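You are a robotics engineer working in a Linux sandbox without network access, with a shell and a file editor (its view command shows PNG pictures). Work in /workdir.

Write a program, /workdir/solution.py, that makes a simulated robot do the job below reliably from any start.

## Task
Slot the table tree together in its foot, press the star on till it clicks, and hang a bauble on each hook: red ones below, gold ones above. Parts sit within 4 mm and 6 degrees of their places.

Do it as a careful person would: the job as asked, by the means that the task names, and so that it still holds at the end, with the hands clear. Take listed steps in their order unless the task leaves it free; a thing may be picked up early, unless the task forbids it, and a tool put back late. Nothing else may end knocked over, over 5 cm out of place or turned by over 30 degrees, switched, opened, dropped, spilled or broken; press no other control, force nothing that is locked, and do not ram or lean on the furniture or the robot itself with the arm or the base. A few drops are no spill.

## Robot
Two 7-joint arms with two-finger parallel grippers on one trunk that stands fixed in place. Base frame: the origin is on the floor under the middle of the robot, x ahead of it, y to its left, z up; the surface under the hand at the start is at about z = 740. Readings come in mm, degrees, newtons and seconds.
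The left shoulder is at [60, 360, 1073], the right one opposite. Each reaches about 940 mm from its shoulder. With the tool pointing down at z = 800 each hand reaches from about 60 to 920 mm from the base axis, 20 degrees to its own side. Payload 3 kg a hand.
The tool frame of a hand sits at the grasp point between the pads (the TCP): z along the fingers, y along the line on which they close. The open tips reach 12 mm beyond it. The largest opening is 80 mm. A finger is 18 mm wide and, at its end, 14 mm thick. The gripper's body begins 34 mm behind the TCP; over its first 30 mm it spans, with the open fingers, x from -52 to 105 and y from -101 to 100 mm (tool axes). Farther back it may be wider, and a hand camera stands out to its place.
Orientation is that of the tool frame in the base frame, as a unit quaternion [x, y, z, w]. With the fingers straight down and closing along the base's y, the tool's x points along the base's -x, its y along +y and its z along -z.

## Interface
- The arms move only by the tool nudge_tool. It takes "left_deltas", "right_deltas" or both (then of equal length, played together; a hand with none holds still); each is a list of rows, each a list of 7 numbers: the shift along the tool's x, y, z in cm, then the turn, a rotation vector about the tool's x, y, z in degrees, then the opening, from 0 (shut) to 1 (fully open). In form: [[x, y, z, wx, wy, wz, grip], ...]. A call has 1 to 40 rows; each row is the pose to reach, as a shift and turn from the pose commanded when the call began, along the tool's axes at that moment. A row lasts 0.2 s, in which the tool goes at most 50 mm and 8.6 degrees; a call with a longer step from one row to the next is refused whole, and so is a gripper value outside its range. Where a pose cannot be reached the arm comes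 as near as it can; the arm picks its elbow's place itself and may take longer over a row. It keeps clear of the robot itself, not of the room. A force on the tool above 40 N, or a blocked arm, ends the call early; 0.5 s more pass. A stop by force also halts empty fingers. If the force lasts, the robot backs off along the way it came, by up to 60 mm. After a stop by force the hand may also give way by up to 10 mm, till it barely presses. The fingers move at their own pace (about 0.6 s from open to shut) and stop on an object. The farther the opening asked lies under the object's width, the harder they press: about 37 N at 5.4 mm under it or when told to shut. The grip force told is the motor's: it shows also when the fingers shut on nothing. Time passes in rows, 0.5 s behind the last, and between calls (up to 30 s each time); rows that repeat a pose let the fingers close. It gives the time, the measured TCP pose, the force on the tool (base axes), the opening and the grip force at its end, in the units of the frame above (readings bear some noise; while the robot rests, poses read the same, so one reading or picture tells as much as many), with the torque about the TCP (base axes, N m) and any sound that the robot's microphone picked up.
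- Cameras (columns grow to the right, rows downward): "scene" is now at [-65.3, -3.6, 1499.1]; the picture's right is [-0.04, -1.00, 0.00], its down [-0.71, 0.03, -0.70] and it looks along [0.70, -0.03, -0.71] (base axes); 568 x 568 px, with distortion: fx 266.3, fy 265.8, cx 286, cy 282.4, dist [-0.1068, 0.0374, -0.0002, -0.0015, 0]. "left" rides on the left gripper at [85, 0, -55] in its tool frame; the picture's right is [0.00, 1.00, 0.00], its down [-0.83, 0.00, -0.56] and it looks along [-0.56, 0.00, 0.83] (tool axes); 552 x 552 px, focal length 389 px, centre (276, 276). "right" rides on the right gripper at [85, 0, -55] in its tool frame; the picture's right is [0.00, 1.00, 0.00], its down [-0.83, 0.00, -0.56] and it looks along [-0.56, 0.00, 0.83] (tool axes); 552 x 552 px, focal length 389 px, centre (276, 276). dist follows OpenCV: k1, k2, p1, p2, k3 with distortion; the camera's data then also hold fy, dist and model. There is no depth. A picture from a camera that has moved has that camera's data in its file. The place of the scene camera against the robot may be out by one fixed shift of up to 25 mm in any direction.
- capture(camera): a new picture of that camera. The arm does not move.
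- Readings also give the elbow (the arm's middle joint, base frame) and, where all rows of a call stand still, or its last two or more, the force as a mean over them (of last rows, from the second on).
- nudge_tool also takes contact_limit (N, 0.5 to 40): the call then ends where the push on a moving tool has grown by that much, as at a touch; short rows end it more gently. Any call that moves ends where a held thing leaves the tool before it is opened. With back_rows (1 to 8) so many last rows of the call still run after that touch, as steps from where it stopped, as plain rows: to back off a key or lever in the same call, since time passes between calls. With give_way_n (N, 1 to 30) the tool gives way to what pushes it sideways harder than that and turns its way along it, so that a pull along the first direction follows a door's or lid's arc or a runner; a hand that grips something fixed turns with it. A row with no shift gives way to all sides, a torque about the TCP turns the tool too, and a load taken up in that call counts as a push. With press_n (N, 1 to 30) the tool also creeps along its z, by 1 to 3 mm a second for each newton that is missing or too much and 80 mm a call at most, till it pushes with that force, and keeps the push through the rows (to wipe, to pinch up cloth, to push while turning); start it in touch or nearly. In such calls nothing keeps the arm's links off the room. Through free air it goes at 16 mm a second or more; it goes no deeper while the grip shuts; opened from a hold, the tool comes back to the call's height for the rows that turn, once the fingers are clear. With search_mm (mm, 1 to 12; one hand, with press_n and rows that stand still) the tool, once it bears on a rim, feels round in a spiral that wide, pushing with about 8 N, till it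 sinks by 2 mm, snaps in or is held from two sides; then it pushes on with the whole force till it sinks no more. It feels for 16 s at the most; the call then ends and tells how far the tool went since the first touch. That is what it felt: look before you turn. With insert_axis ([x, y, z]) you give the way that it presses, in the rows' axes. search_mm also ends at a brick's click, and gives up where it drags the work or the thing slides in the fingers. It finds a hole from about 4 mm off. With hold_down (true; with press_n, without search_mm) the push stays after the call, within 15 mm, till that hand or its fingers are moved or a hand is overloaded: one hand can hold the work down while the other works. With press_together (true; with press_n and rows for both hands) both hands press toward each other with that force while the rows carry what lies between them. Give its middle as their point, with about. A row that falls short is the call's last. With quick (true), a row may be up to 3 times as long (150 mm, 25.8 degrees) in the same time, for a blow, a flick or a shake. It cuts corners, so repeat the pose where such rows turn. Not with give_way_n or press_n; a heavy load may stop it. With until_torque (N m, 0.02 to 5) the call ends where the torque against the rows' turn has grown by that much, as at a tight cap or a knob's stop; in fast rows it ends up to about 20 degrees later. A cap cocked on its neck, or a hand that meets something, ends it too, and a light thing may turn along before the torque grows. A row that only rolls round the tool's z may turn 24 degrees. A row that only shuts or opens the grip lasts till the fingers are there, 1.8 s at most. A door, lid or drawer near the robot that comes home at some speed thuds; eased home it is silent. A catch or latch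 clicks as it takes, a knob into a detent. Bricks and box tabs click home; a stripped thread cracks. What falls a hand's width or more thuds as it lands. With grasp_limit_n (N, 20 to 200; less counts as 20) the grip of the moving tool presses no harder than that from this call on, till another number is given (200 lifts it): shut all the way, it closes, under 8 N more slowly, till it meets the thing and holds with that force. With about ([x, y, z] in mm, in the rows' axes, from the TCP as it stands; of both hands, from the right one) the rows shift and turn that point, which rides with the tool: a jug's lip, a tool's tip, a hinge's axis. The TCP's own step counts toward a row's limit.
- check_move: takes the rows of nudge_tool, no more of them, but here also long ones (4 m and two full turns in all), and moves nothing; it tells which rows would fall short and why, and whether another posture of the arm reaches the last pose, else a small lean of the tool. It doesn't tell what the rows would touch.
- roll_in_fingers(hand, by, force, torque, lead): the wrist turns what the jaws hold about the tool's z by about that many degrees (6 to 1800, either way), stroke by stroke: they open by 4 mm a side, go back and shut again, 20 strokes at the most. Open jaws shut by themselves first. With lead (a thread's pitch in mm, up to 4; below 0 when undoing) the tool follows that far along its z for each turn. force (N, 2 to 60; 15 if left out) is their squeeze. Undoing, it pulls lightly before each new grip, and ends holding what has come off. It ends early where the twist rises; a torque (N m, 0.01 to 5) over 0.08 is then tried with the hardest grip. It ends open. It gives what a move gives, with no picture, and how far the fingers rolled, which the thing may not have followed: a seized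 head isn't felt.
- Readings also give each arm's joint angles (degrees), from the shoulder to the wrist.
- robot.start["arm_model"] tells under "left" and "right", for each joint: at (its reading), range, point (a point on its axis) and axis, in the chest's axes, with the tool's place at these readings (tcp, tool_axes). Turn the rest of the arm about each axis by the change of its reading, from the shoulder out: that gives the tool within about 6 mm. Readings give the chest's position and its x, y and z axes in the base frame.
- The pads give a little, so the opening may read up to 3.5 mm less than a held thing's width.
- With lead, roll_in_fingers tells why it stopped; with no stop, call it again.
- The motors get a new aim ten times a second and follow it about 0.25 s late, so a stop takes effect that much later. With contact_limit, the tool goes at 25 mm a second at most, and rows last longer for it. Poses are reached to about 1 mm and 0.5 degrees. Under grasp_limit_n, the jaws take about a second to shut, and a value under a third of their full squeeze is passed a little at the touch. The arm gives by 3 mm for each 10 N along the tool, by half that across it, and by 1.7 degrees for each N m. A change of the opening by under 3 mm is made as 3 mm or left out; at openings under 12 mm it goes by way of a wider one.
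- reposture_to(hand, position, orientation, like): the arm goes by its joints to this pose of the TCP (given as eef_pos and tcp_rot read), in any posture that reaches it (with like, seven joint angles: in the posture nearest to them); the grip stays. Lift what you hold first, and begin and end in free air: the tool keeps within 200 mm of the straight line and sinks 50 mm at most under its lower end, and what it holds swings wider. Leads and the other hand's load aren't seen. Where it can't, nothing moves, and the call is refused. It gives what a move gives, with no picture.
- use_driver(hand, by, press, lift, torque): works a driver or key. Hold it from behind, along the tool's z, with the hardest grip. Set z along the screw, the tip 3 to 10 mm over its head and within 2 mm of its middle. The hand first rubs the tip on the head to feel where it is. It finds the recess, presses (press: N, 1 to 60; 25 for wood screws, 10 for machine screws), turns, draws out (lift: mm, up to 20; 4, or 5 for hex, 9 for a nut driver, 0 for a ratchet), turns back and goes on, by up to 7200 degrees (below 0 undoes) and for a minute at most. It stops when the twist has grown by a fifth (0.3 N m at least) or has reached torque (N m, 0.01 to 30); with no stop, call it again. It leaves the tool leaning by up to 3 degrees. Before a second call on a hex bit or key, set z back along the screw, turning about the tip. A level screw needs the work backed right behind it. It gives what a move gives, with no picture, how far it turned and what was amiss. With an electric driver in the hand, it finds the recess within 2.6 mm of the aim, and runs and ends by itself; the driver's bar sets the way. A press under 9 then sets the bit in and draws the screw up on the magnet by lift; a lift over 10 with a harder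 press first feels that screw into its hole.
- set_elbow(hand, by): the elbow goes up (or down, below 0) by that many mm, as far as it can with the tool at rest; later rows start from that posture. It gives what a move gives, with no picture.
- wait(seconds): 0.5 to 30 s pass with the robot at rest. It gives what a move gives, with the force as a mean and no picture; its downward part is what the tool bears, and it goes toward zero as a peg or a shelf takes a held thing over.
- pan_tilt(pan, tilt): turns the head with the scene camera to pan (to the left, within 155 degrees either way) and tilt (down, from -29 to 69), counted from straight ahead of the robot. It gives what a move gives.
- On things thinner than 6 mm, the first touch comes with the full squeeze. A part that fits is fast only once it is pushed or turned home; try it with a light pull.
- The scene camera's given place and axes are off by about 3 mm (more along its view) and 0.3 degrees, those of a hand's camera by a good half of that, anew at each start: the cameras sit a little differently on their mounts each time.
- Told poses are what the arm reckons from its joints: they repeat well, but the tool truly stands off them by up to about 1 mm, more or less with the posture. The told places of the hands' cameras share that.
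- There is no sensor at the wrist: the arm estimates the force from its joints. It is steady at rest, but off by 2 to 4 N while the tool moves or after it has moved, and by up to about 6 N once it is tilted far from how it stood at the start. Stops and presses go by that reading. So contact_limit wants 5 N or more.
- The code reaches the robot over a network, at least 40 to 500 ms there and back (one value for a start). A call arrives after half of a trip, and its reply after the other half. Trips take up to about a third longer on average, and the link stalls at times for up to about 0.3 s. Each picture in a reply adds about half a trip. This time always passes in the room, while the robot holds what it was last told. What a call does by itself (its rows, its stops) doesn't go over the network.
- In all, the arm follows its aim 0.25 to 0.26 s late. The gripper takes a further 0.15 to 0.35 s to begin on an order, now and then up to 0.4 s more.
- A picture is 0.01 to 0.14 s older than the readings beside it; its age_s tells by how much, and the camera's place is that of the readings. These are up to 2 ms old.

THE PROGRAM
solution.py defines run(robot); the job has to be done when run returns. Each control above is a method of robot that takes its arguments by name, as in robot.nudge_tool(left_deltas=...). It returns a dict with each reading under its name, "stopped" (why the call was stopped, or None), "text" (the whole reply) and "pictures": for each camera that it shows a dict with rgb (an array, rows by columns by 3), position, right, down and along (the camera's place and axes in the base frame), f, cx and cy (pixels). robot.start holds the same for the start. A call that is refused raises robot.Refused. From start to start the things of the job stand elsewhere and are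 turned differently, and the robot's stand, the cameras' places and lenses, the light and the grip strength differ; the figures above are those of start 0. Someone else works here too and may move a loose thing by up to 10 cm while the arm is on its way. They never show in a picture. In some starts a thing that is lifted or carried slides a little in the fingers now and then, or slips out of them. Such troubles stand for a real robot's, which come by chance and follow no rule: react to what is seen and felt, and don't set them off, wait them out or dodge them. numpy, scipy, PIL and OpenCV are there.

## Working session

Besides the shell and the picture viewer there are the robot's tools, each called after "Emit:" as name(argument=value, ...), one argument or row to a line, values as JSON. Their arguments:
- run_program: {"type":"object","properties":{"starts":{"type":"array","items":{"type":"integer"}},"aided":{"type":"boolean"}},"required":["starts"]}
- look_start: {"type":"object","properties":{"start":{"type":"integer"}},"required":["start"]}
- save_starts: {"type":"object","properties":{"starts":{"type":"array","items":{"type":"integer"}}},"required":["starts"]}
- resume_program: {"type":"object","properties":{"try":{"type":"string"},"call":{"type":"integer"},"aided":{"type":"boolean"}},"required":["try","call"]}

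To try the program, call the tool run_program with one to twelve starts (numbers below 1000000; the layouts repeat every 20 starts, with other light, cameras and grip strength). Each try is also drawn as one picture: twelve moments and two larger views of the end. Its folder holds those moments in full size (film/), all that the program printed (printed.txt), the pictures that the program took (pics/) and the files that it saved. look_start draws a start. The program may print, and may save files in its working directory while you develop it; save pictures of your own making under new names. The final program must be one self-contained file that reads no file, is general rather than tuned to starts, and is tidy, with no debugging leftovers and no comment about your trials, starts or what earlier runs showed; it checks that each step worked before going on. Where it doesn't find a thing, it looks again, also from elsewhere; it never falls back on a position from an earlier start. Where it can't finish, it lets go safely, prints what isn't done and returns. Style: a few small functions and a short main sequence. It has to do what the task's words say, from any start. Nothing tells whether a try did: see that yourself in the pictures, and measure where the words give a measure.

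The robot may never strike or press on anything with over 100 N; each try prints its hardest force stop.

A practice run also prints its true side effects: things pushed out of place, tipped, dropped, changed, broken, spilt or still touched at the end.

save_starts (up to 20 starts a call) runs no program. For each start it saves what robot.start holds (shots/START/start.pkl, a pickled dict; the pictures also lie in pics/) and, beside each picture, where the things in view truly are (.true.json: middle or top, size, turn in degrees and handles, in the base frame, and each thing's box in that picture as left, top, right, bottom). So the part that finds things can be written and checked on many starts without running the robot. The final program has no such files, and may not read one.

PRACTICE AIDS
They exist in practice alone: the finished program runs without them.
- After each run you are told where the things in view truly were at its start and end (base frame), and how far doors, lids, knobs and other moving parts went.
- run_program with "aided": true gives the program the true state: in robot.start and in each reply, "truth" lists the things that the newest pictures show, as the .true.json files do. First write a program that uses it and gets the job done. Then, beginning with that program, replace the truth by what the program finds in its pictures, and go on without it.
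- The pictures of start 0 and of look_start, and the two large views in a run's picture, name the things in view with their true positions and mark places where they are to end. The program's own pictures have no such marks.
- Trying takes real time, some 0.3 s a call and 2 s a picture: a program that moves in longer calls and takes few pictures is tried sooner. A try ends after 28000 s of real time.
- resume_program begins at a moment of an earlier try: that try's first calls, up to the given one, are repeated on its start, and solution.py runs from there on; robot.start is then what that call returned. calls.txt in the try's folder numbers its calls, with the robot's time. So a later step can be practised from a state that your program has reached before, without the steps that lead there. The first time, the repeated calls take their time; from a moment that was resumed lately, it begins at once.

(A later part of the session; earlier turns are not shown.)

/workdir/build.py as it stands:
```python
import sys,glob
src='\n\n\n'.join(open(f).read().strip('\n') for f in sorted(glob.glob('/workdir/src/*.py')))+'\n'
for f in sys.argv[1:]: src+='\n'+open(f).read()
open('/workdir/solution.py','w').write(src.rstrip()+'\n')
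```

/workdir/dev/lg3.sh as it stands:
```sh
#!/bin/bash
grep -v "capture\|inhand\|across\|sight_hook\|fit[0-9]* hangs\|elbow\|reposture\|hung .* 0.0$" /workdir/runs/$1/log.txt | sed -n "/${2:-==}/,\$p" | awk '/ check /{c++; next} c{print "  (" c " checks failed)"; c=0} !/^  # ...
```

```bash
cd /workdir && dev/lg3.sh 099_start369 "==" 130 | grep -v "^ tree\|^ $\|TRUE" | head -30
```

```text
== misplace [730, 230] call 0 t 842.0
 fit1 interlock green n=2 share=0.86 [733 21 745] yaw -159 tilt [0. 0.]
 g[544. -96. 766.]y39t1
 g[544. -96. 766.]y38t1
 fit2 take gold n=1 share=0.93 [543 -96 765] yaw 38 tilt [-0 0]
 #26 GRIP left w=18 t=893 p=[544, -95, 795]
== hang_bauble ['near', 'gold'] call 34 t 915.2
 fit3 interlock green n=2 share=0.84 [733 21 745] yaw -159 tilt [ 0. -0.]
 fit4 off_notch gold n=2 share=0.00 [674 -1. 845] yaw 20 tilt [-0. 0.]
 OFF near gold 2 None
 g[712. 203. 767.]y115t69
 g[730. 231. 752.]y150t25
 fit5 take gold n=1 share=0.84 [730 230. 753. ] yaw 149 tilt [-2. 25]
 #64 GRIP left w=24 t=986 p=[728, 231, 757]
 g[460. -86. 765.]y-99t8
 g[459. -86. 766.]y81t8
 fit6 take gold n=1 share=0.81 [459 -86 766] yaw 81 tilt [ 8 -0]
 #90 GRIP right w=18 t=1040 p=[462, -90, 794]
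 fit7 note_ring light n=1 share=0.82 [623 -20 884] yaw 20 tilt [-0 6]
 fit8 bring_to_hook green n=1 share=0.94 [733 21 745] yaw 109 tilt [-0. 0]
 fit9 note_ring light n=1 share=0.87 [673 -0 875] yaw 20 tilt [-0 1]
 fit10 seat_bauble light n=1 share=0.67 [674 -0 875] yaw -159 tilt [ 0. -0.]
 fit11 interlock green n=2 share=0.78 [733 21 745] yaw -159 tilt [0. 0]
 fit12 off_notch gold n=2 share=0.86 [674 0 845] yaw 20 tilt [-0. -0]
 OFF near gold 2 [0 1 0]
== right_tree [] call 107 t 1067.5
 fit13 interlock green n=2 share=0.80 [733 21 745] yaw -159 tilt [0. 0.]
== check_baubles [] call 113 t 1076.8
 fit14 off_notch red n=1 share=0.92 [803 46 785] yaw -159 tilt [0. 0.]
 OFF far red 1 [2. 1 0]
```

```bash
cd /workdir && tail -n 8 dev/plan[1-5].py
```

```text
==> dev/plan1.py <==
def SAB_PLAN(r):
    yield ('take_star', 1), (r.choice([1, 1, 2]), r.uniform(0.1, 1))
    for n in r.choice(6, 2, replace=False): yield ('take_bauble', n + 1), (r.choice([1, 1, 2]), r.uniform(0.1, 1))

==> dev/plan2.py <==
def SAB_PLAN(r):
    yield (r.choice(['four', 'two']), 1), (r.choice([1, 2, 2, 2]), r.uniform(0, 0.8))
def press_star(job): raise SystemExit
def _run(robot, _r=_run):
    try: _r(robot)
    except SystemExit: builtins.print('halves done')

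==> dev/plan3.py <==
def SAB_PLAN(r):
    for n in r.choice(6, 2, replace=False): yield ('take_bauble', n + 1), (r.choice([1, 1, 2, 2, 3]), r.uniform(0.1, 1))

==> dev/plan4.py <==
def SAB_PLAN(r):
    yield (r.choice(['four', 'two']), 1), (r.choice([1, 2, 2, 3, 3]), r.uniform(0.1, 1))
    yield ('take_star', 1), (r.choice([1, 1, 2, 2]), r.uniform(0.1, 1))
def decorate(job): pass

==> dev/plan5.py <==
def SAB_PLAN(r):
    yield (r.choice(['four', 'two']), 1), (r.choice([2, 3, 3, 4]), r.uniform(0.2, 1))
```

```bash
cd /workdir && python build.py dev/log.py dev/main.py dev/plan4.py dev/sab.py
```

```text
(no output)
```

Emit:
run_program(
  starts=[202,205,207,208,210,211],
  aided=true,
)

```text
start 202: the program ran to its end; ended at 756 s after 407 calls; force stops 0; side effects: tree upper on the floor; picture: runs/100_start202/film.png
truly, at the start (base frame, mm): tree foot middle [706.0, 0.0, 750.0], turned -141.0 degrees; four-hook tree half middle [789.0, 175.0, 844.0], turned -149.0 degrees; two-hook tree half middle [766.0, 254.0, 850.0], turned -149.0 degrees; hanging bauble middle [485.0, -49.0, 776.0], turned -129.0 degrees; hanging bauble middle [493.0, -134.0, 776.0], turned -129.0 degrees; hanging bauble middle [447.0, -96.0, 776.0], turned -129.0 degrees; hanging bauble middle [531.0, -88.0, 776.0], turned -129.0 degrees; hanging bauble middle [408.0, -142.0, 776.0], turned -129.0 degrees; hanging bauble middle [455.0, -180.0, 776.0], turned -129.0 degrees; tree star middle [539.0, -172.0, 785.0], turned 141.0 degrees; bauble board middle [493.0, -134.0, 751.0], turned -129.0 degrees; tree board middle [782.0, 217.0, 748.0], turned -149.0 degrees
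truly, at the end (base frame, mm): tree foot middle [706.0, -1.0, 750.0], turned -141.0 degrees; four-hook tree half middle [706.0, -1.0, 846.0], turned -141.0 degrees; two-hook tree half middle [549.0, 350.0, 2.0], turned -20.0 degrees; hanging bauble middle [485.0, -49.0, 776.0], turned -129.0 degrees; hanging bauble middle [493.0, -134.0, 776.0], turned -129.0 degrees; hanging bauble middle [447.0, -96.0, 776.0], turned -129.0 degrees; hanging bauble middle [531.0, -88.0, 776.0], turned -129.0 degrees; hanging bauble middle [408.0, -142.0, 776.0], turned -129.0 degrees; hanging bauble middle [455.0, -180.0, 776.0], turned -129.0 degrees; tree star middle [539.0, -172.0, 785.0], turned 141.0 degrees; bauble board middle [493.0, -134.0, 751.0], turned -129.0 degrees
DROP: slot_half call 102 from [774.6 261.8 769.4]
slot_half: the held thing left the tool
slot_half: the tree half is nowhere to be seen
slot_half: the tree half is nowhere to be seen
slot_half: the tree half is nowhere to be seen
slot_half: the tree half is nowhere to be seen
slot_half: the tree half is nowhere to be seen
slot_half: the tree half is nowhere to be seen
slot_half: the tree half is nowhere to be seen
Not done: slot the two-hook half in, press the star on, hang a red bauble on the far side, hang a gold bauble

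start 205: the program ran to its end; ended at 449 s after 270 calls; force stops 0; side effects: none; picture: runs/100_start205/film.png
truly, at the start (base frame, mm): tree foot middle [700.0, 18.0, 750.0], turned -148.0 degrees; four-hook tree half middle [871.0, 138.0, 844.0], turned -164.0 degrees; two-hook tree half middle [869.0, 220.0, 850.0], turned -164.0 degrees; hanging bauble middle [501.0, -26.0, 776.0], turned -150.0 degrees; hanging bauble middle [479.0, -108.0, 776.0], turned -150.0 degrees; hanging bauble middle [449.0, -56.0, 776.0], turned -150.0 degrees; hanging bauble middle [531.0, -79.0, 776.0], turned -150.0 degrees; hanging bauble middle [397.0, -86.0, 776.0], turned -150.0 degrees; hanging bauble middle [426.0, -138.0, 776.0], turned -150.0 degrees; tree star middle [508.0, -160.0, 785.0], turned 120.0 degrees; bauble board middle [479.0, -108.0, 751.0], turned -150.0 degrees; tree board middle [875.0, 181.0, 748.0], turned -164.0 degrees
truly, at the end (base frame, mm): tree foot middle [698.0, 18.0, 750.0], turned -149.0 degrees; four-hook tree half middle [698.0, 17.0, 846.0], turned -149.0 degrees; two-hook tree half middle [692.0, 27.0, 852.0], turned 121.0 degrees; hanging bauble middle [501.0, -26.0, 776.0], turned -150.0 degrees; hanging bauble middle [478.0, -108.0, 776.0], turned -150.0 degrees; hanging bauble middle [449.0, -56.0, 776.0], turned -150.0 degrees; hanging bauble middle [531.0, -78.0, 776.0], turned -150.0 degrees; hanging bauble middle [397.0, -85.0, 776.0], turned -150.0 degrees; hanging bauble middle [426.0, -137.0, 776.0], turned -150.0 degrees; tree star middle [698.0, 17.0, 975.0], turned 81.0 degrees; bauble board middle [478.0, -108.0, 751.0], turned -150.0 degrees
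DROP: slot_half call 108 from [727.1 147.8 971.6]
slot_half: the held thing left the tool
DROP: press_star call 216 from [ 508.4 -160.2  815.4]
press_star: the held thing left the tool
Not done: hang a red bauble on the far side, hang a gold bauble on the far side, hang a red bauble on the left

start 207: the program ran to its end; ended at 505 s after 323 calls; force stops 0; side effects: none; picture: runs/100_start207/film.png
truly, at the start (base frame, mm): tree foot middle [677.0, 4.0, 750.0], turned -114.0 degrees; four-hook tree half middle [930.0, 73.0, 844.0], turned -146.0 degrees; two-hook tree half middle [904.0, 152.0, 850.0], turned -146.0 degrees; hanging bauble middle [525.0, -77.0, 776.0], turned -118.0 degrees; hanging bauble middle [549.0, -158.0, 776.0], turned -118.0 degrees; hanging bauble middle [496.0, -130.0, 776.0], turned -118.0 degrees; hanging bauble middle [577.0, -105.0, 776.0], turned -118.0 degrees; hanging bauble middle [468.0, -182.0, 776.0], turned -118.0 degrees; hanging bauble middle [521.0, -211.0, 776.0], turned -118.0 degrees; tree star middle [602.0, -187.0, 785.0], turned 152.0 degrees; bauble board middle [549.0, -158.0, 751.0], turned -118.0 degrees; tree board middle [922.0, 115.0, 748.0], turned -146.0 degrees
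truly, at the end (base frame, mm): tree foot middle [677.0, 5.0, 750.0], turned -114.0 degrees; four-hook tree half middle [677.0, 5.0, 846.0], turned -114.0 degrees; two-hook tree half middle [667.0, 9.0, 852.0], turned 156.0 degrees; hanging bauble middle [525.0, -77.0, 776.0], turned -118.0 degrees; hanging bauble middle [549.0, -158.0, 776.0], turned -118.0 degrees; hanging bauble middle [496.0, -130.0, 776.0], turned -118.0 degrees; hanging bauble middle [577.0, -106.0, 776.0], turned -118.0 degrees; hanging bauble middle [468.0, -183.0, 776.0], turned -119.0 degrees; hanging bauble middle [520.0, -211.0, 776.0], turned -118.0 degrees; tree star middle [677.0, 5.0, 975.0], turned 81.0 degrees; bauble board middle [549.0, -158.0, 751.0], turned -118.0 degrees
DROP: slot_half call 77 from [853.4  76.6 903.7]
slot_half: the held thing left the tool
DROP: press_star call 219 from [ 591.3 -149.4  993.9]
press_star: the held thing left the tool
Not done: hang a red bauble on the far side, hang a gold bauble on the far side, hang a red bauble on the left

start 208: the program ran to its end; ended at 966 s after 550 calls; force stops 3, the hardest at 71 N; side effects: none; picture: runs/100_start208/film.png
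truly, at the start (base frame, mm): tree foot middle [713.0, -29.0, 750.0], turned -129.0 degrees; four-hook tree half middle [886.0, 94.0, 844.0], turned -146.0 degrees; two-hook tree half middle [859.0, 172.0, 850.0], turned -146.0 degrees; hanging bauble middle [422.0, -13.0, 776.0], turned -133.0 degrees; hanging bauble middle [426.0, -98.0, 776.0], turned -133.0 degrees; hanging bauble middle [382.0, -57.0, 776.0], turned -133.0 degrees; hanging bauble middle [466.0, -54.0, 776.0], turned -133.0 degrees; hanging bauble middle [341.0, -101.0, 776.0], turned -133.0 degrees; hanging bauble middle [385.0, -142.0, 776.0], turned -133.0 degrees; tree star middle [470.0, -138.0, 785.0], turned 137.0 degrees; bauble board middle [426.0, -98.0, 751.0], turned -133.0 degrees
truly, at the end (base frame, mm): tree foot middle [713.0, -29.0, 750.0], turned -129.0 degrees; four-hook tree half middle [713.0, -29.0, 846.0], turned -129.0 degrees; two-hook tree half middle [704.0, -22.0, 852.0], turned 142.0 degrees; hanging bauble middle [423.0, -14.0, 776.0], turned -133.0 degrees; hanging bauble middle [426.0, -98.0, 776.0], turned -132.0 degrees; hanging bauble middle [382.0, -57.0, 776.0], turned -134.0 degrees; hanging bauble middle [467.0, -55.0, 776.0], turned -132.0 degrees; hanging bauble middle [341.0, -101.0, 776.0], turned -133.0 degrees; hanging bauble middle [385.0, -142.0, 776.0], turned -133.0 degrees; tree star middle [1021.0, 87.0, 746.0], turned -130.0 degrees; bauble board middle [425.0, -97.0, 751.0], turned -133.0 degrees
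DROP: slot_half call 103 from [866.7 178.4 768.7]
slot_half: the held thing left the tool
DROP: press_star call 208 from [713.  -29.3 991.7]
press_star: the held thing left the tool
press_star: the hands have no room to pick it up
press_star: stopped in row 16 (right hand): the force on the tool passed its limit at 56 N (the readings are f
press_star: stopped in row 16 (right hand): the force on the tool passed its limit at 54 N (the readings are f
press_star: the hands have no room to pick it up
press_star: stopped in row 16 (right hand): the force on the tool passed its limit at 71 N (the readings are f
press_star: the star is nowhere to be seen
solution.py:171: RuntimeWarning: invalid value encountered in arccos
  wide = np.degrees(np.arccos(self.radius / np.linalg.norm(eye[:2])))
press_star: the star is nowhere to be seen
Not done: press the star on, hang a red bauble on the far side, hang a gold bauble on the far side, hang a red

start 210: the program ran to its end; ended at 881 s after 485 calls; force stops 0; side effects: none; picture: runs/100_start210/film.png
truly, at the start (base frame, mm): tree foot middle [728.0, -25.0, 750.0], turned -120.0 degrees; four-hook tree half middle [843.0, 180.0, 844.0], turned -138.0 degrees; two-hook tree half middle [806.0, 254.0, 850.0], turned -138.0 degrees; hanging bauble middle [451.0, -23.0, 776.0], turned -142.0 degrees; hanging bauble middle [440.0, -107.0, 776.0], turned -142.0 degrees; hanging bauble middle [403.0, -59.0, 776.0], turned -142.0 degrees; hanging bauble middle [488.0, -70.0, 776.0], turned -142.0 degrees; hanging bauble middle [356.0, -96.0, 776.0], turned -142.0 degrees; hanging bauble middle [392.0, -143.0, 776.0], turned -142.0 degrees; tree star middle [477.0, -154.0, 785.0], turned 128.0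 degrees; tree board middle [829.0, 220.0, 748.0], turned -138.0 degrees; bauble board middle [440.0, -107.0, 751.0], turned -142.0 degrees
truly, at the end (base frame, mm): tree foot middle [728.0, -25.0, 750.0], turned -120.0 degrees; four-hook tree half middle [728.0, -25.0, 846.0], turned -120.0 degrees; two-hook tree half middle [718.0, -19.0, 852.0], turned 150.0 degrees; hanging bauble middle [451.0, -22.0, 776.0], turned -142.0 degrees; hanging bauble middle [440.0, -107.0, 776.0], turned -142.0 degrees; hanging bauble middle [403.0, -59.0, 776.0], turned -142.0 degrees; hanging bauble middle [487.0, -70.0, 776.0], turned -142.0 degrees; hanging bauble middle [356.0, -96.0, 776.0], turned -142.0 degrees; hanging bauble middle [392.0, -143.0, 776.0], turned -142.0 degrees; tree star middle [1030.0, 106.0, 758.0], turned 123.0 degrees; bauble board middle [440.0, -107.0, 751.0], turned -142.0 degrees
DROP: slot_half call 102 from [815.  260.8 769.1]
slot_half: the held thing left the tool
DROP: press_star call 187 from [727.3 -24.5 992.5]
press_star: the held thing left the tool
press_star: the hands have no room to pick it up
press_star: the hands have no room to pick it up
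press_star: the hands have no room to pick it up
press_star: the hands have no room to pick it up
press_star: the hands have no room to pick it up
press_star: the hands have no room to pick it up
press_star: the hands have no room to pick it up
Not done: press the star on, hang a red bauble on the far side, hang a gold bauble on the far side, hang a red

start 211: the program ran to its end; ended at 582 s after 341 calls; force stops 0; side effects: none; picture: runs/100_start211/film.png
truly, at the start (base frame, mm): tree foot middle [728.0, -5.0, 750.0], turned -158.0 degrees; four-hook tree half middle [944.0, 93.0, 844.0], turned -105.0 degrees; two-hook tree half middle [872.0, 134.0, 850.0], turned -105.0 degrees; hanging bauble middle [528.0, -88.0, 776.0], turned -134.0 degrees; hanging bauble middle [530.0, -173.0, 776.0], turned -134.0 degrees; hanging bauble middle [487.0, -132.0, 776.0], turned -134.0 degrees; hanging bauble middle [572.0, -130.0, 776.0], turned -134.0 degrees; hanging bauble middle [445.0, -175.0, 776.0], turned -134.0 degrees; hanging bauble middle [489.0, -216.0, 776.0], turned -134.0 degrees; tree star middle [574.0, -214.0, 785.0], turned 136.0 degrees; bauble board middle [530.0, -173.0, 751.0], turned -134.0 degrees; tree board middle [909.0, 119.0, 748.0], turned -105.0 degrees
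truly, at the end (base frame, mm): tree foot middle [730.0, -5.0, 750.0], turned -159.0 degrees; four-hook tree half middle [729.0, -5.0, 846.0], turned -159.0 degrees; two-hook tree half middle [726.0, 5.0, 852.0], turned 111.0 degrees; hanging bauble middle [528.0, -88.0, 776.0], turned -134.0 degrees; hanging bauble middle [530.0, -173.0, 776.0], turned -134.0 degrees; hanging bauble middle [487.0, -132.0, 776.0], turned -134.0 degrees; hanging bauble middle [572.0, -130.0, 776.0], turned -134.0 degrees; hanging bauble middle [446.0, -175.0, 776.0], turned -134.0 degrees; hanging bauble middle [489.0, -217.0, 776.0], turned -134.0 degrees; tree star middle [730.0, -5.0, 975.0], turned 77.0 degrees; bauble board middle [530.0, -173.0, 751.0], turned -134.0 degrees
DROP: slot_half call 142 from [836.9 155.2 880.2]
slot_half: the held thing left the tool
slot_half: the hands do not meet
DROP: press_star call 288 from [ 572.9 -213.6  815.6]
press_star: the held thing left the tool
Not done: hang a red bauble on the far side, hang a gold bauble on the far side, hang a red bauble on the left
```

```bash
cd /workdir && ls && ls runs 2>/dev/null | tail -5; wc -l src/*; cat dev/lg3.sh
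```

```text
build.py
dev
final_candidate1.py
final_candidate2.py
log.txt
pics
runs
shots
solution.py
src
src_bak1
src_bak10
src_bak2
src_bak3
src_bak4
src_bak5
src_bak6
src_bak7
src_bak8
src_bak9
start0
tab.py
100_start205
100_start207
100_start208
100_start210
100_start211
  258 src/a_geometry.py
  263 src/b_vision.py
  312 src/c_arm.py
  194 src/d_find.py
   69 src/d_g_stand.py
  282 src/e_tree.py
  109 src/f_star.py
  258 src/g_baubles.py
  142 src/h_main.py
 1887 total
#!/bin/bash
grep -v "capture\|inhand\|across\|sight_hook\|fit[0-9]* hangs\|elbow\|reposture\|hung .* 0.0$" /workdir/runs/$1/log.txt | sed -n "/${2:-==}/,\$p" | awk '/ check /{c++; next} c{print "  (" c " checks failed)"; c=0} !/^  #[0-9]+ t=/ || /stopped|heard/' | sed 's/F=[^]]*]//; s/ q=\[[^]]*\]//; s/stopped in row.*asked.*/touch/; s/the commanded pose.*//; s/fit_halves \([0-9.]*\) four \(\[[^]]*\]\) yaw \([-0-9.]*\).*/tree \1 \2 \3/; s/spot_baubles//; s/\.[0-9]\([] ,]\)/\1/g; s/  */ /g' | cut -c1-${3:-150}
```

```bash
cd /workdir && cat src/a_geometry.py src/c_arm.py
```

```text
"""Slots the table tree together, presses its star on and hangs its six baubles.

Lengths are in mm and angles in degrees. A pose is a 4 x 4 matrix in the base frame.
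"""
import copy
import itertools

import cv2
import numpy as np
from scipy.spatial import KDTree
from scipy.spatial.transform import Rotation

# ---------------------------------------------------------------- geometry

X, Y, Z = np.eye(3)
CORNERS = np.array(list(itertools.product((-1, 1), repeat=3)))
RANDOM = np.random.default_rng(0)


def unit(v):
    return v / np.linalg.norm(v, axis=-1, keepdims=True)


def heading(angle):
    return np.array([np.cos(np.radians(angle)), np.sin(np.radians(angle)), 0.0])


def bearing(v):
    return np.degrees(np.arctan2(v[1], v[0]))


def wrap(angle, period=360):
    return (angle + period / 2) % period - period / 2


def pose(place=(0, 0, 0), turn=(0, 0, 0)):
    """The pose with this place and this rotation vector."""
    T = np.eye(4)
    T[:3, :3] = Rotation.from_rotvec(np.radians(turn)).as_matrix()
    T[:3, 3] = place
    return T


def random_poses(n, place, spread):
    """Poses that are turned anyhow and scattered about this place."""
    poses = np.tile(np.eye(4), (n, 1, 1))
    poses[:, :3, :3] = Rotation.from_quat(RANDOM.normal(size=(n, 4))).as_matrix()
    poses[:, :3, 3] = RANDOM.normal(place, spread, (n, 3))
    return poses


def upright(place, yaw):
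    return pose(place, yaw * Z)


def place_of(T):
    return T[:3, 3]


def yaw_of(T):
    return bearing(T[:3, 0])


def turn_of(T):
    return np.degrees(Rotation.from_matrix(T[:3, :3]).as_rotvec())


def tilt_of(T):
    return np.degrees(np.arccos(np.clip(T[2, 2], -1, 1)))


def inverse(T):
    return np.linalg.inv(T)


def carry(T, points):
    return points @ T[:3, :3].T + T[:3, 3]


def shifted(T, by):
    return pose(by) @ T


def turned(T, angle, pivot):
    """This pose, turned about the upright through the pivot."""
    return upright(pivot, angle) @ shifted(T, -pivot)


def apart(A, B):
    """Distance and angle between two poses."""
    D = inverse(A) @ B
    return np.linalg.norm(place_of(D)), np.linalg.norm(turn_of(D))


def gap(a, b):
    """The least distance between two sets of points."""
    return KDTree(a).query(b)[0].min()


def between(start, ways, step, turn):
    """Poses from start through ways, at most step mm and turn degrees apart."""
    out = []
    for goal in ways:
        far, angle = apart(start, goal)
        D = inverse(start) @ goal
        n = int(max(1, np.ceil(far / step), np.ceil(angle / turn)))
        out += [start @ pose(place_of(D) * k / n, turn_of(D) * k / n) for k in range(1, n + 1)]
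        start = goal
    return out


def tool(place, yaw, lean):
    """Tool pose that faces yaw with the camera behind, the fingers swung forward from straight down by lean."""
    return upright(place, yaw) @ pose(turn=(180 - lean) * Y)


# ---------------------------------------------------------------- the parts

class Sheet:
    """An outline in the x-z plane with a thickness along y, told from its surroundings by a colour."""

    def __init__(self, loops, thickness, colour, spacing, face_only=False):
        self.loops = [np.insert(np.array(loop, float), 1, 0, axis=1) for loop in loops]
        self.half, self.colour, self.face_only = thickness / 2, colour, face_only
        points, along = [], []
        for loop in self.loops:
            for a, b in zip(loop, np.roll(loop, -1, axis=0)):
                n = max(1, int(np.linalg.norm(b - a) / spacing))
                points += [a + (b - a) * (k + 0.5) / n for k in range(n)]
                along += [unit(b - a)] * n
        self.points, self.along = np.array(points), np.array(along)
        self.outward = np.cross(Y, self.along)
        self.bulk = np.vstack([self.loops[0] + side * self.half * Y for side in (1, -1)])

    def covers(self, T):
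        """Whether this pose lies well inside the outline."""
        return cv2.pointPolygonTest(np.float32(self.loops[0][:, ::2]), (T[0, 3], T[2, 3]), True) > 1.5

    def edges(self, eye):
        """Points of the outline as seen from eye, with its direction and the way out of the colour."""
        side = np.full(len(self.points), np.sign(eye[1]))
        if not self.face_only:
            side[np.sum((eye - self.points) * self.outward, axis=1) > 0] *= -1
        points = self.points + np.outer(side * self.half, Y)
        facing = np.abs(unit(eye - points)[:, 1]) > (0.12 if self.face_only else 0)
        return points[facing], self.along[facing], self.outward[facing]


class Ball:
    def __init__(self, radius, colour):
        self.radius, self.colour = radius, colour
        self.bulk = radius * unit(np.array([way for way in itertools.product((-1, 0, 1), repeat=3) if any(way)]))

    def edges(self, eye):
        sight, sine = unit(eye), self.radius / np.linalg.norm(eye)
        a = unit(np.cross(sight, [0.31, 0.17, 0.93]))
        b = np.cross(sight, a)
        angles = np.linspace(0, 2 * np.pi, 48, endpoint=False)[:, None]
        outward = a * np.cos(angles) + b * np.sin(angles)
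        return self.radius * (sine * sight + np.sqrt(1 - sine ** 2) * outward), np.cross(sight, outward), outward


class Tube:
    """The lower end of an upright tube, seen from above or from the side."""

    def __init__(self, radius, height, colour):
        self.radius, self.height, self.colour = radius, height, colour
        self.bulk = CORNERS * (radius, radius, height) + height * Z

    def edges(self, eye):
        wide = np.degrees(np.arccos(self.radius / np.linalg.norm(eye[:2])))
        sides = [(heading(bearing(eye) + a), z) for a in (wide, -wide) for z in np.arange(1.5, self.height, 0.7)]
        rim = [heading(bearing(eye) + a) for a in range(-50, 51, 10)]
        edges = [(self.radius * out + z * Z, Z, out) for out, z in sides]
        edges += [(self.radius * out, np.cross(Z, out), -Z) for out in rim]
        return map(np.array, zip(*edges))


def mirrored(right, left):
    return right + [(-x, z) for x, z in reversed(left)]


def circle(radius, n):
    return [tuple(radius * heading(360 * k / n)[:2]) for k in range(n)]


def hook(tip, z):
    return [(tip, z), (tip, z + 7), (tip - 3, z + 7), (tip - 3, z + 4), (tip - 11, z + 4), (tip - 11, z + 7)]


# A half's frame lies under the middle of its trunk, with x toward its hooks.
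TRUNK, CROWN = [(20.5, 0), (22, 2), (22, 66)], [(18, 166), (34, 166), (7, 200)]
HOOKED = TRUNK + hook(83.5, 66) + [(57.8, 73), (26, 126)] + hook(69.5, 126) + [(42.75, 133)] + CROWN
PLAIN = TRUNK + [(62, 66), (26, 126), (48, 126)] + CROWN
TOP_SLOT, LOW_SLOT = [(4.8, 200), (2.8, 196), (2.8, 100)], [(2.8, 100), (2.8, 4), (4.8, 0)]
PEG = [(2.5, 200), (2.5, 211), (1.5, 212)]
FOUR = Sheet([mirrored(HOOKED + TOP_SLOT, HOOKED + TOP_SLOT)], 5, 'green', 3, True)
TWO = Sheet([mirrored(LOW_SLOT + HOOKED + PEG, LOW_SLOT + PLAIN + PEG)], 5, 'green', 3, True)
NOTCH = {'red': np.array([76.5, 0, 70]), 'gold': np.array([62.5, 0, 130])}
HOOK_TIP = Sheet([[(2.5, 0), (2.5, 7), (-2.5, 7), (-2.5, 0)]], 0, 'light', 0.5)
TREE_TOP, PEG_TOP = 200, 212

# The rack's frame lies under its middle, level with the floor of its slots.
RACK_BLOCK = CORNERS * (105, 85, 12)
IN_RACK = {FOUR: pose((16, 40, 0)), TWO: pose((-16, -40, 0))}
IN_FOOT = {FOUR: pose(), TWO: pose(turn=-90 * Z)}

# The foot's frame lies in the middle of its cross, level with the floor of its slots.
FOOT_HALF, FOOT_DEPTH = 50, 15
FOOT_BLOCK = CORNERS * (FOOT_HALF, FOOT_HALF, FOOT_DEPTH)
CROSS = [(2.75, -22.5), (2.75, -2.75), (22.5, -2.75), (22.5, 2.75), (2.75, 2.75), (2.75, 22.5)]
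FOOT_TOP = Sheet([mirrored([(50, -50), (50, 50)], [(50, -50), (50, 50)]), mirrored(CROSS, CROSS)[::-1]],
                 0, 'white', 2.5, True)

# The star's frame lies under its socket; a bauble's lies in its ball, with x along its ring's axis.
STAR_POINTS = [tuple((10.8 if k % 2 == 0 else 24) * heading(36 * k - 90)[:2] + (0, 34)) for k in range(10)]
STAR, SOCKET = Sheet([STAR_POINTS], 8, 'gold', 2), Tube(7, 11, 'gold')
STAR_SHADOW = Sheet([[(7, 0), (7, 18.9), *STAR_POINTS[1:], (-7, 18.9), (-7, 0)]], 8, 'gold', 3)
RING = Sheet([circle(10, 32), circle(7.5, 24)[::-1]], 3, 'gold', 3)
LIGHT_RING = Sheet([circle(10, 48), circle(7.5, 48)[::-1]], 3, 'light', 3)
RING_HOLE, BALL_DROP, BALL_RADIUS = 7.5, 23.3, 12.8
RING_PLACE = pose(BALL_DROP * Z, 90 * Z)
BALLS = {colour: Ball(BALL_RADIUS, colour) for colour in NOTCH}

# The board's frame lies in the middle of its top.
BOARD_BLOCK, SEAT_HEIGHT, STAR_SEAT = CORNERS * (95, 95, 8) - 8 * Z, 10, (0, 60, 0)
BOARD_PEG = CORNERS * (3, 3, 12) + STAR_SEAT
SEATS = {'red': np.array([(0, 0, 0), (60, -60, 0), (-60, -60, 0)]),
         'gold': np.array([(60, 0, 0), (-60, 0, 0), (0, -60, 0)])}

# A model is a list of shapes, each with its pose in the thing's frame.
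FOOT_MODEL = [(FOOT_TOP, pose((0, 0, FOOT_DEPTH), 90 * X))]
STAR_MODEL = [(STAR, pose()), (SOCKET, pose())]
RING_ON_GREEN = [(LIGHT_RING, pose(turn=90 * Z)), (Ball(BALL_RADIUS, 'light'), pose(-BALL_DROP * Z))]
NOTCH_MODEL = [(HOOK_TIP, pose((7, 0, -4), 90 * Z))]
TABLE_Z = 740
RACK_Z, FOOT_Z, BOARD_Z = TABLE_Z + 4, TABLE_Z + 6, TABLE_Z + 16
BALL_Z = BOARD_Z + SEAT_HEIGHT


def model(*shapes):
    return [(shape, pose()) for shape in shapes]


def bulk_of(shapes, T):
    """Points round each shape of a thing at this pose."""
    return [carry(T @ local, shape.bulk) for shape, local in shapes]


def rim_of(half, T):
    """Points round each bit of the outline of a half at this pose."""
    return list(carry(T, half.points[:, None] + CORNERS * (1, 4, 0)))


def bauble_model(colour):
    return [(BALLS[colour], pose()), (RING, RING_PLACE)]


# ---------------------------------------------------------------- the arms

CLEAR_Z, LOW_Z, ELBOW_OUT = TABLE_Z + 290, TABLE_Z + 130, 1275
PLAIN_POSTURE = [0, 0, 0, 115, 0, 65, 10]
CAMERA_TILT = 34.3
CAMERA = pose((85, 0, -55), -CAMERA_TILT * Y) @ pose(turn=90 * Z)

# The way to the wall behind the table, and how far the hand may go that way at each height, past reels and a shelf.
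WALL, WALL_LIMIT = heading(-44), ((1040, 1078, 1320, 1390), (750, 645, 645, 500))

# The wrist's middle joint sits behind the TCP and beside the tool's axis. Up to its limit it may be on any side.
WRIST_BACK, WRIST_ASIDE, WRIST_LIMIT = 207, 88, 515
WRIST = Ball(70, 'white').bulk + (WRIST_ASIDE, 0, -WRIST_BACK)


def filled(*boxes):
    """Points all through these boxes, each given by opposite corners."""
    return np.array([point for low, high in boxes for point in itertools.product(
        *(np.linspace(a, b, 2 + (b - a) // 12) for a, b in zip(low, high)))])


# The gripper's body, its camera, the box across from that, and the wrist; then a finger of the shut hand.
HAND = filled(((-21, -102, -100), (21, 102, -34)), ((21, -15, -85), (105, 15, -48)),
              ((-52, -12, -80), (-21, 12, -46)), ((-42, -42, -272), (42, 42, -100)))
FINGER = filled(((-9, 0, -15), (9, 14, 12)), ((-9, 0, -34), (9, 30, -15)))


def fingers(T, opening):
    return [carry(T, (FINGER + opening / 2 * Y) * (1, side, 1)) for side in (1, -1)]


def whole_hand(T):
    return np.vstack([carry(T, HAND), *fingers(T, 50)])


class Relief:
    """A map of heights over the table, made of the hulls of these sets of points."""

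    def __init__(self, things):
        heights = np.full((700, 700), TABLE_Z, np.float32)
        for points in sorted(things, key=lambda points: points[:, 2].max()):
            cv2.fillConvexPoly(heights, cv2.convexHull(self.cells(points)), points[:, 2].max())
        self.heights = cv2.dilate(heights, np.ones((3, 3)))

    @staticmethod
    def cells(points):
        return np.int32(points[:, :2] / 2 + (0.5, 350.5)).clip(0, 699)

    def over(self, points):
        """How high these points are over the map."""
        columns, rows = self.cells(points).T
        return points[:, 2] - self.heights[rows, columns]

    def below(self, points):
        return self.over(points).min()

    def room(self, T, opening):
        """The room under the hand at this pose, less 3 mm for all but the fingers."""
        return min(self.below(carry(T, HAND)) - 3, *map(self.below, fingers(T, opening)))


class Trouble(Exception):
    """A step did not work."""


def require(condition, message):
    if not condition:
        raise Trouble(message)


class Arm:
    """One arm with its hand camera and that camera's last two views.

    While it carries a thing, load is that thing's model, held its pose in the tool's frame and source where it was.
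    """

    def __init__(self, robot, side, relief):
        self.robot, self.side, self.relief = robot, side, relief
        self.sign = sign = 1 if side == 'left' else -1
        self.shoulder, self.middle_yaw = np.array([60, 360 * sign, 1073]), -75 * sign
        self.rest = tool((370, 60 + 370 * sign, 1050), 0, 10)
        self.unbent = tool((490, 20 * sign, 1080), -20 * sign, 0)
        self.mount, self.gains, self.opening, self.heard, self.views = pose(), 1, 80, '', []
        self.held = self.load = self.source = None
        self.read(robot.start)

    def read(self, reply):
        turn = Rotation.from_quat(reply[self.side + '_tcp_rot']).as_rotvec()
        self.pose = pose(reply[self.side + '_eef_pos'], np.degrees(turn))
        self.width, self.joints = reply[self.side + '_gripper_width'], reply[self.side + '_joint angles']
        self.elbow_z, self.twist = reply[self.side + '_elbow'][2], pose(turn=self.sign * self.joints[6] * Z)
        self.heard += ''.join(line for line in reply['text'].splitlines() if line.startswith('heard'))
        if self.width < 1.5:
            self.held = None
        return reply.get('stopped')

    def rows(self, poses):
        steps = [inverse(self.pose) @ T for T in poses]
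        return {self.side + '_deltas': [[*(place_of(D) / 10).tolist(), *turn_of(D).tolist(), self.opening / 80]
                                        for D in steps]}

    def push(self, *ways, step=40, turn=8, stay=0, **options):
        """Goes through these poses, or as far as it gets. Tells why it was stopped, if it was."""
        poses = between(self.pose, ways, step, turn) + [ways[-1]] * stay
        for first in range(0, len(poses), 40):
            batch = poses[first:first + 40]
            stopped = self.read(self.robot.nudge_tool(**self.rows(batch), **options))
            if stopped or apart(self.pose, batch[-1])[0] > 5:
                return stopped

    def move(self, *ways, leeway=4, **options):
        """Goes through these poses in free air, to within leeway mm of the last and half as many degrees."""
        stopped = self.push(*ways, **options)
        if not stopped and 0.75 * leeway < apart(self.pose, ways[-1])[0] < 2 * leeway + 20:
            stopped = self.push(ways[-1], stay=1)
        far, angle = apart(self.pose, ways[-1])
        require(not stopped, stopped)
        require(max(far, 2 * angle) < leeway, f'the {self.side} hand fell short by {far:.0f} mm, {angle:.0f} degrees')

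    def jaws(self, opening):
        self.opening = opening
        self.push(self.pose, stay=3)

    def slack(self, T):
        """By how many mm this tool pose lies within the arm's stretch."""
        x, y, z = carry(inverse(T), self.shoulder) + WRIST_BACK * Z
        return 719 - np.hypot(z, np.hypot(x, y) - WRIST_ASIDE)

    def roll(self, T):
        """How far this tool pose is turned from the middle of the wrist's range."""
        return wrap(bearing(T[:3, 1]) - 90 - self.middle_yaw)

    def strain(self, poses):
        """For each of these tool poses, roughly how near the elbow and the wrist's joints come to their ends.

        It is infinite where the forearm would come near the wall or the tree.
        """
        def angle(a, b):
            return np.degrees(np.arccos(np.clip(np.sum(a * b, axis=1), -1, 1)))

        x, y, z, place = np.transpose(poses, (2, 0, 1))[..., :3]
        wrist = place - WRIST_BACK * z
        forearm = unit(wrist - self.shoulder - 400 * Z)
        hinge = unit(np.cross(forearm, z))
        shares = ((np.linalg.norm(wrist - self.shoulder, axis=1) - 520) / 160, (angle(forearm, z) - 80) / 55,
                  angle(hinge, unit(np.cross(Z, forearm))) / 110, angle(hinge, unit(y - x)) / 110)
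        clear = (wrist @ WALL < WRIST_LIMIT) & (wrist @ Z > CLEAR_Z)
        return np.where(clear, np.sum(np.power(shares, 4), axis=0), np.inf)

    def may_swing_at_wall(self, T):
        """Whether the wrist is so little bent that it may turn over toward the wall on the way to this pose."""
        bend = self.joints[5] * heading(self.joints[4])[0]
        return min(bend, self.joints[5]) < 10 and carry(T, -WRIST_BACK * Z) @ WALL > WRIST_LIMIT

    def facing(self, T):
        return bearing(place_of(T) - self.shoulder)

    def cargo(self):
        """Points round the held thing, in the tool's frame."""
        return np.zeros((1, 3)) if self.held is None else np.vstack(bulk_of(self.load, self.held))

    def wall_gap(self, T, body=HAND):
        points = carry(T, np.vstack([body, self.cargo()]))
        return np.min(np.interp(points[:, 2], *WALL_LIMIT) - points @ WALL)

    def off_wall(self, T, body=HAND):
        return shifted(T, min(self.wall_gap(T, body), 0) * WALL)

    def within_reach(self, T):
        """This pose, shifted till the arm is neither stretched nor folded right up, and off the wall."""
        while self.slack(T) < 15:
            T = shifted(T, 5 * unit(self.shoulder - place_of(T)))
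        while self.slack(T) > 485:
            T = shifted(T, 5 * heading(self.facing(T)))
        return self.off_wall(T)

    def route(self, goal, height=None):
        """Poses that lead to the goal clear of the wall, by way of this height or of one that clears the tree."""
        height = height or max(CLEAR_Z, FOOT_Z + PEG_TOP + 10 + np.linalg.norm(self.cargo(), axis=1).max())
        a, b = (self.within_reach(shifted(T, (height - T[2, 3]) * Z)) if T[2, 3] < height else T
                for T in (self.pose, goal))
        *rise, a = (self.off_wall(T, carry(self.twist, WRIST)) for T in between(self.pose, [a], 40, 8))
        middle = tool((place_of(a) + place_of(b)) / 2, self.middle_yaw + (self.roll(a) + self.roll(b)) / 2, 0)
        level = between(a, [middle, b] if abs(self.roll(a) - self.roll(b)) > 140 else [b], 38, 7.5)
        ways = [*rise, a, *map(self.within_reach, level[:-1]), b, goal]
        return list(map(self.off_wall, between(self.pose, ways, 44, 8)))

    def can_follow(self, poses):
        poses = poses[::-1][::len(poses) // 40 + 1][::-1]
        return 'every row is in reach' in self.robot.check_move(**self.rows(poses))['text']

    def can_reach(self, *ways):
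        return (min(min(self.slack(T) - 8, self.wall_gap(T)) for T in ways) > 0
                and self.can_follow(self.route(ways[0]) + list(ways[1:])))

    def go_toward(self, goal):
        """Goes to this pose, or at least to its place."""
        path = self.route(goal)
        if not self.can_follow(path):
            path = self.route(shifted(self.pose, place_of(goal) - place_of(self.pose)))
        stopped = self.push(*path)
        require(not stopped, stopped)

    def parked(self):
        return apart(self.pose, self.rest)[0] < 10

    def park(self):
        if not self.parked():
            self.go_toward(self.rest)

    def shift_elbow(self, by=400):
        self.read(self.robot.set_elbow(hand=self.side, by=by))

    def untwist(self):
        """Regains the plain posture far from the wall, with the elbow over the shoulder, where that takes no swing."""
        self.go_toward(self.unbent)
        for _ in range(5):
            self.shift_elbow()
            self.shift_elbow()
            try:
                stopped = self.read(self.robot.reposture_to(
                    hand=self.side, position=place_of(self.unbent).tolist(), like=PLAIN_POSTURE,
                    orientation=Rotation.from_matrix(self.unbent[:3, :3]).as_quat().tolist()))
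                return require(not stopped, stopped)
            except self.robot.Refused:
                self.push(self.pose @ pose(turn=carry(self.twist, 20 * Y)), stay=1)
        raise Trouble(f'the {self.side} arm does not untwist')

    def travel(self, goal, height=None, then=(), **options):
        """Goes to a pose by way of this height, in a posture from which it can go on through further poses."""
        if not self.can_follow([*self.route(goal, height), *then]):
            self.untwist()
        self.move(*self.route(goal, height), stay=1, **options)

    def look(self, at_load=False):
        """A view of the hand camera with the fingers hidden, and the held thing too unless that is looked at."""
        view = View(self.robot.capture(camera=self.side)['pictures'][self.side], self.mount, self.gains)
        for points in fingers(self.pose, self.width):
            view.hide((points[:, None] + 2 * CORNERS).reshape(-1, 3))
        if self.held is not None and not at_load:
            view.hide_thing(self.load, self.pose @ self.held)
        self.views = [*self.views[-1:], view]
        return view

    def look_at(self, target, distance, yaw, dip, height=None):
        """A view of the target from this distance or more, facing yaw and looking down by dip, past the load."""
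        T, relief = tool((0, 0, 0), yaw, 90 - CAMERA_TILT - dip), self.relief()
        self.opening, sight = (80, Z) if self.held is None else (0, unit(Z + 0.3 * X))
        goals = [self.within_reach(shifted(T, target - carry(T @ CAMERA, (distance + more) * sight)))
                 for more in range(0, 241, 20)]
        self.travel(next((T for T in goals if relief.room(T, 80) > 15), goals[-1]), height, leeway=40)
        if abs(self.joints[1]) > 20 and abs(self.joints[2]) > 60:
            self.shift_elbow()
        return self.look()

    def peek(self, T):
        """A pose short of this tool pose, from which the camera sees past the fingers."""
        aside = 20 * np.sign(wrap(self.facing(T) - self.middle_yaw) - self.roll(T))
        return self.within_reach(turned(T @ pose(-60 * Z), aside, place_of(T)))

    def fits(self, relief, T, opening):
        """Whether the hand gets at this pose from above, clear of the wall and of the things in the relief."""
        return (relief.room(T, opening) > 0 and self.wall_gap(T) > 0 and 8 < self.slack(T) < 490
                and relief.room(self.peek(T), opening) > 5)

    def ease_wrist(self, T):
        """Swings the elbow out if the fingers point outward at a pose near by, so that the wrist can turn over."""
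        if T[:3, 2] @ heading(self.facing(T)) > 0.4 and self.slack(T) > 200 and self.elbow_z > ELBOW_OUT + 20:
            self.shift_elbow(ELBOW_OUT - self.elbow_z)

    def take(self, thing, shapes, grasp, opening, width, height=None, then=(), entry=35 * Z):
        """Makes sure from close by that a thing is at this pose, comes in from the entry and shuts the fingers."""
        goal, self.opening = thing @ grasp, opening
        self.ease_wrist(goal)
        self.travel(self.peek(goal), height, [shifted(goal, entry), goal, *then], leeway=40)
        seen, share, _ = fit([self.look()], shapes, thing, (1, 1, 1, 0, 0, 0), 4)
        require(share > 0.15 and apart(seen, thing)[0] < 4, 'it is no longer where it was seen')
        self.move(shifted(goal, entry), step=12)
        self.shut_on(thing, shapes, grasp, width)

    def shut_on(self, thing, shapes, grasp, width):
        goal, opening = thing @ grasp, self.opening
        self.push(goal, step=5, stay=1, contact_limit=10)
        require(apart(self.pose, goal)[0] < 4, 'something is in the way of the hand')
        self.jaws(0)
        if not width - 3.5 < self.width < width + 1.5:
            self.let_go(opening)
            raise Trouble('the grasp missed')
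        self.held, self.load, self.source = inverse(self.pose) @ thing, shapes, thing

    def lift(self):
        self.move(shifted(self.pose, 20 * Z), self.within_reach(shifted(self.pose, 60 * Z)), step=15, leeway=20)

    def let_go(self, opening, away=None):
        self.jaws(opening)
        self.held = None
        self.move(self.pose @ pose(-45 * Z) if away is None else shifted(self.pose, away), step=15)

    def set_down(self, thing):
        """Lowers the held thing till it is at this pose or touches, and lets it go."""
        T, relief = thing @ inverse(self.held), self.relief()
        room = min(min(relief.room(way, self.width), relief.below(carry(way, self.cargo())))
                   for way in self.route(shifted(T, 40 * Z), LOW_Z))
        self.travel(shifted(T, 40 * Z), LOW_Z if room > 8 else None, [T], step=25)
        self.push(shifted(T, -1.5 * Z), step=2, contact_limit=6)
        self.let_go(min(self.width + 16, 80))

    def put_back(self):
        if self.held is not None:
            self.set_down(self.source)
```

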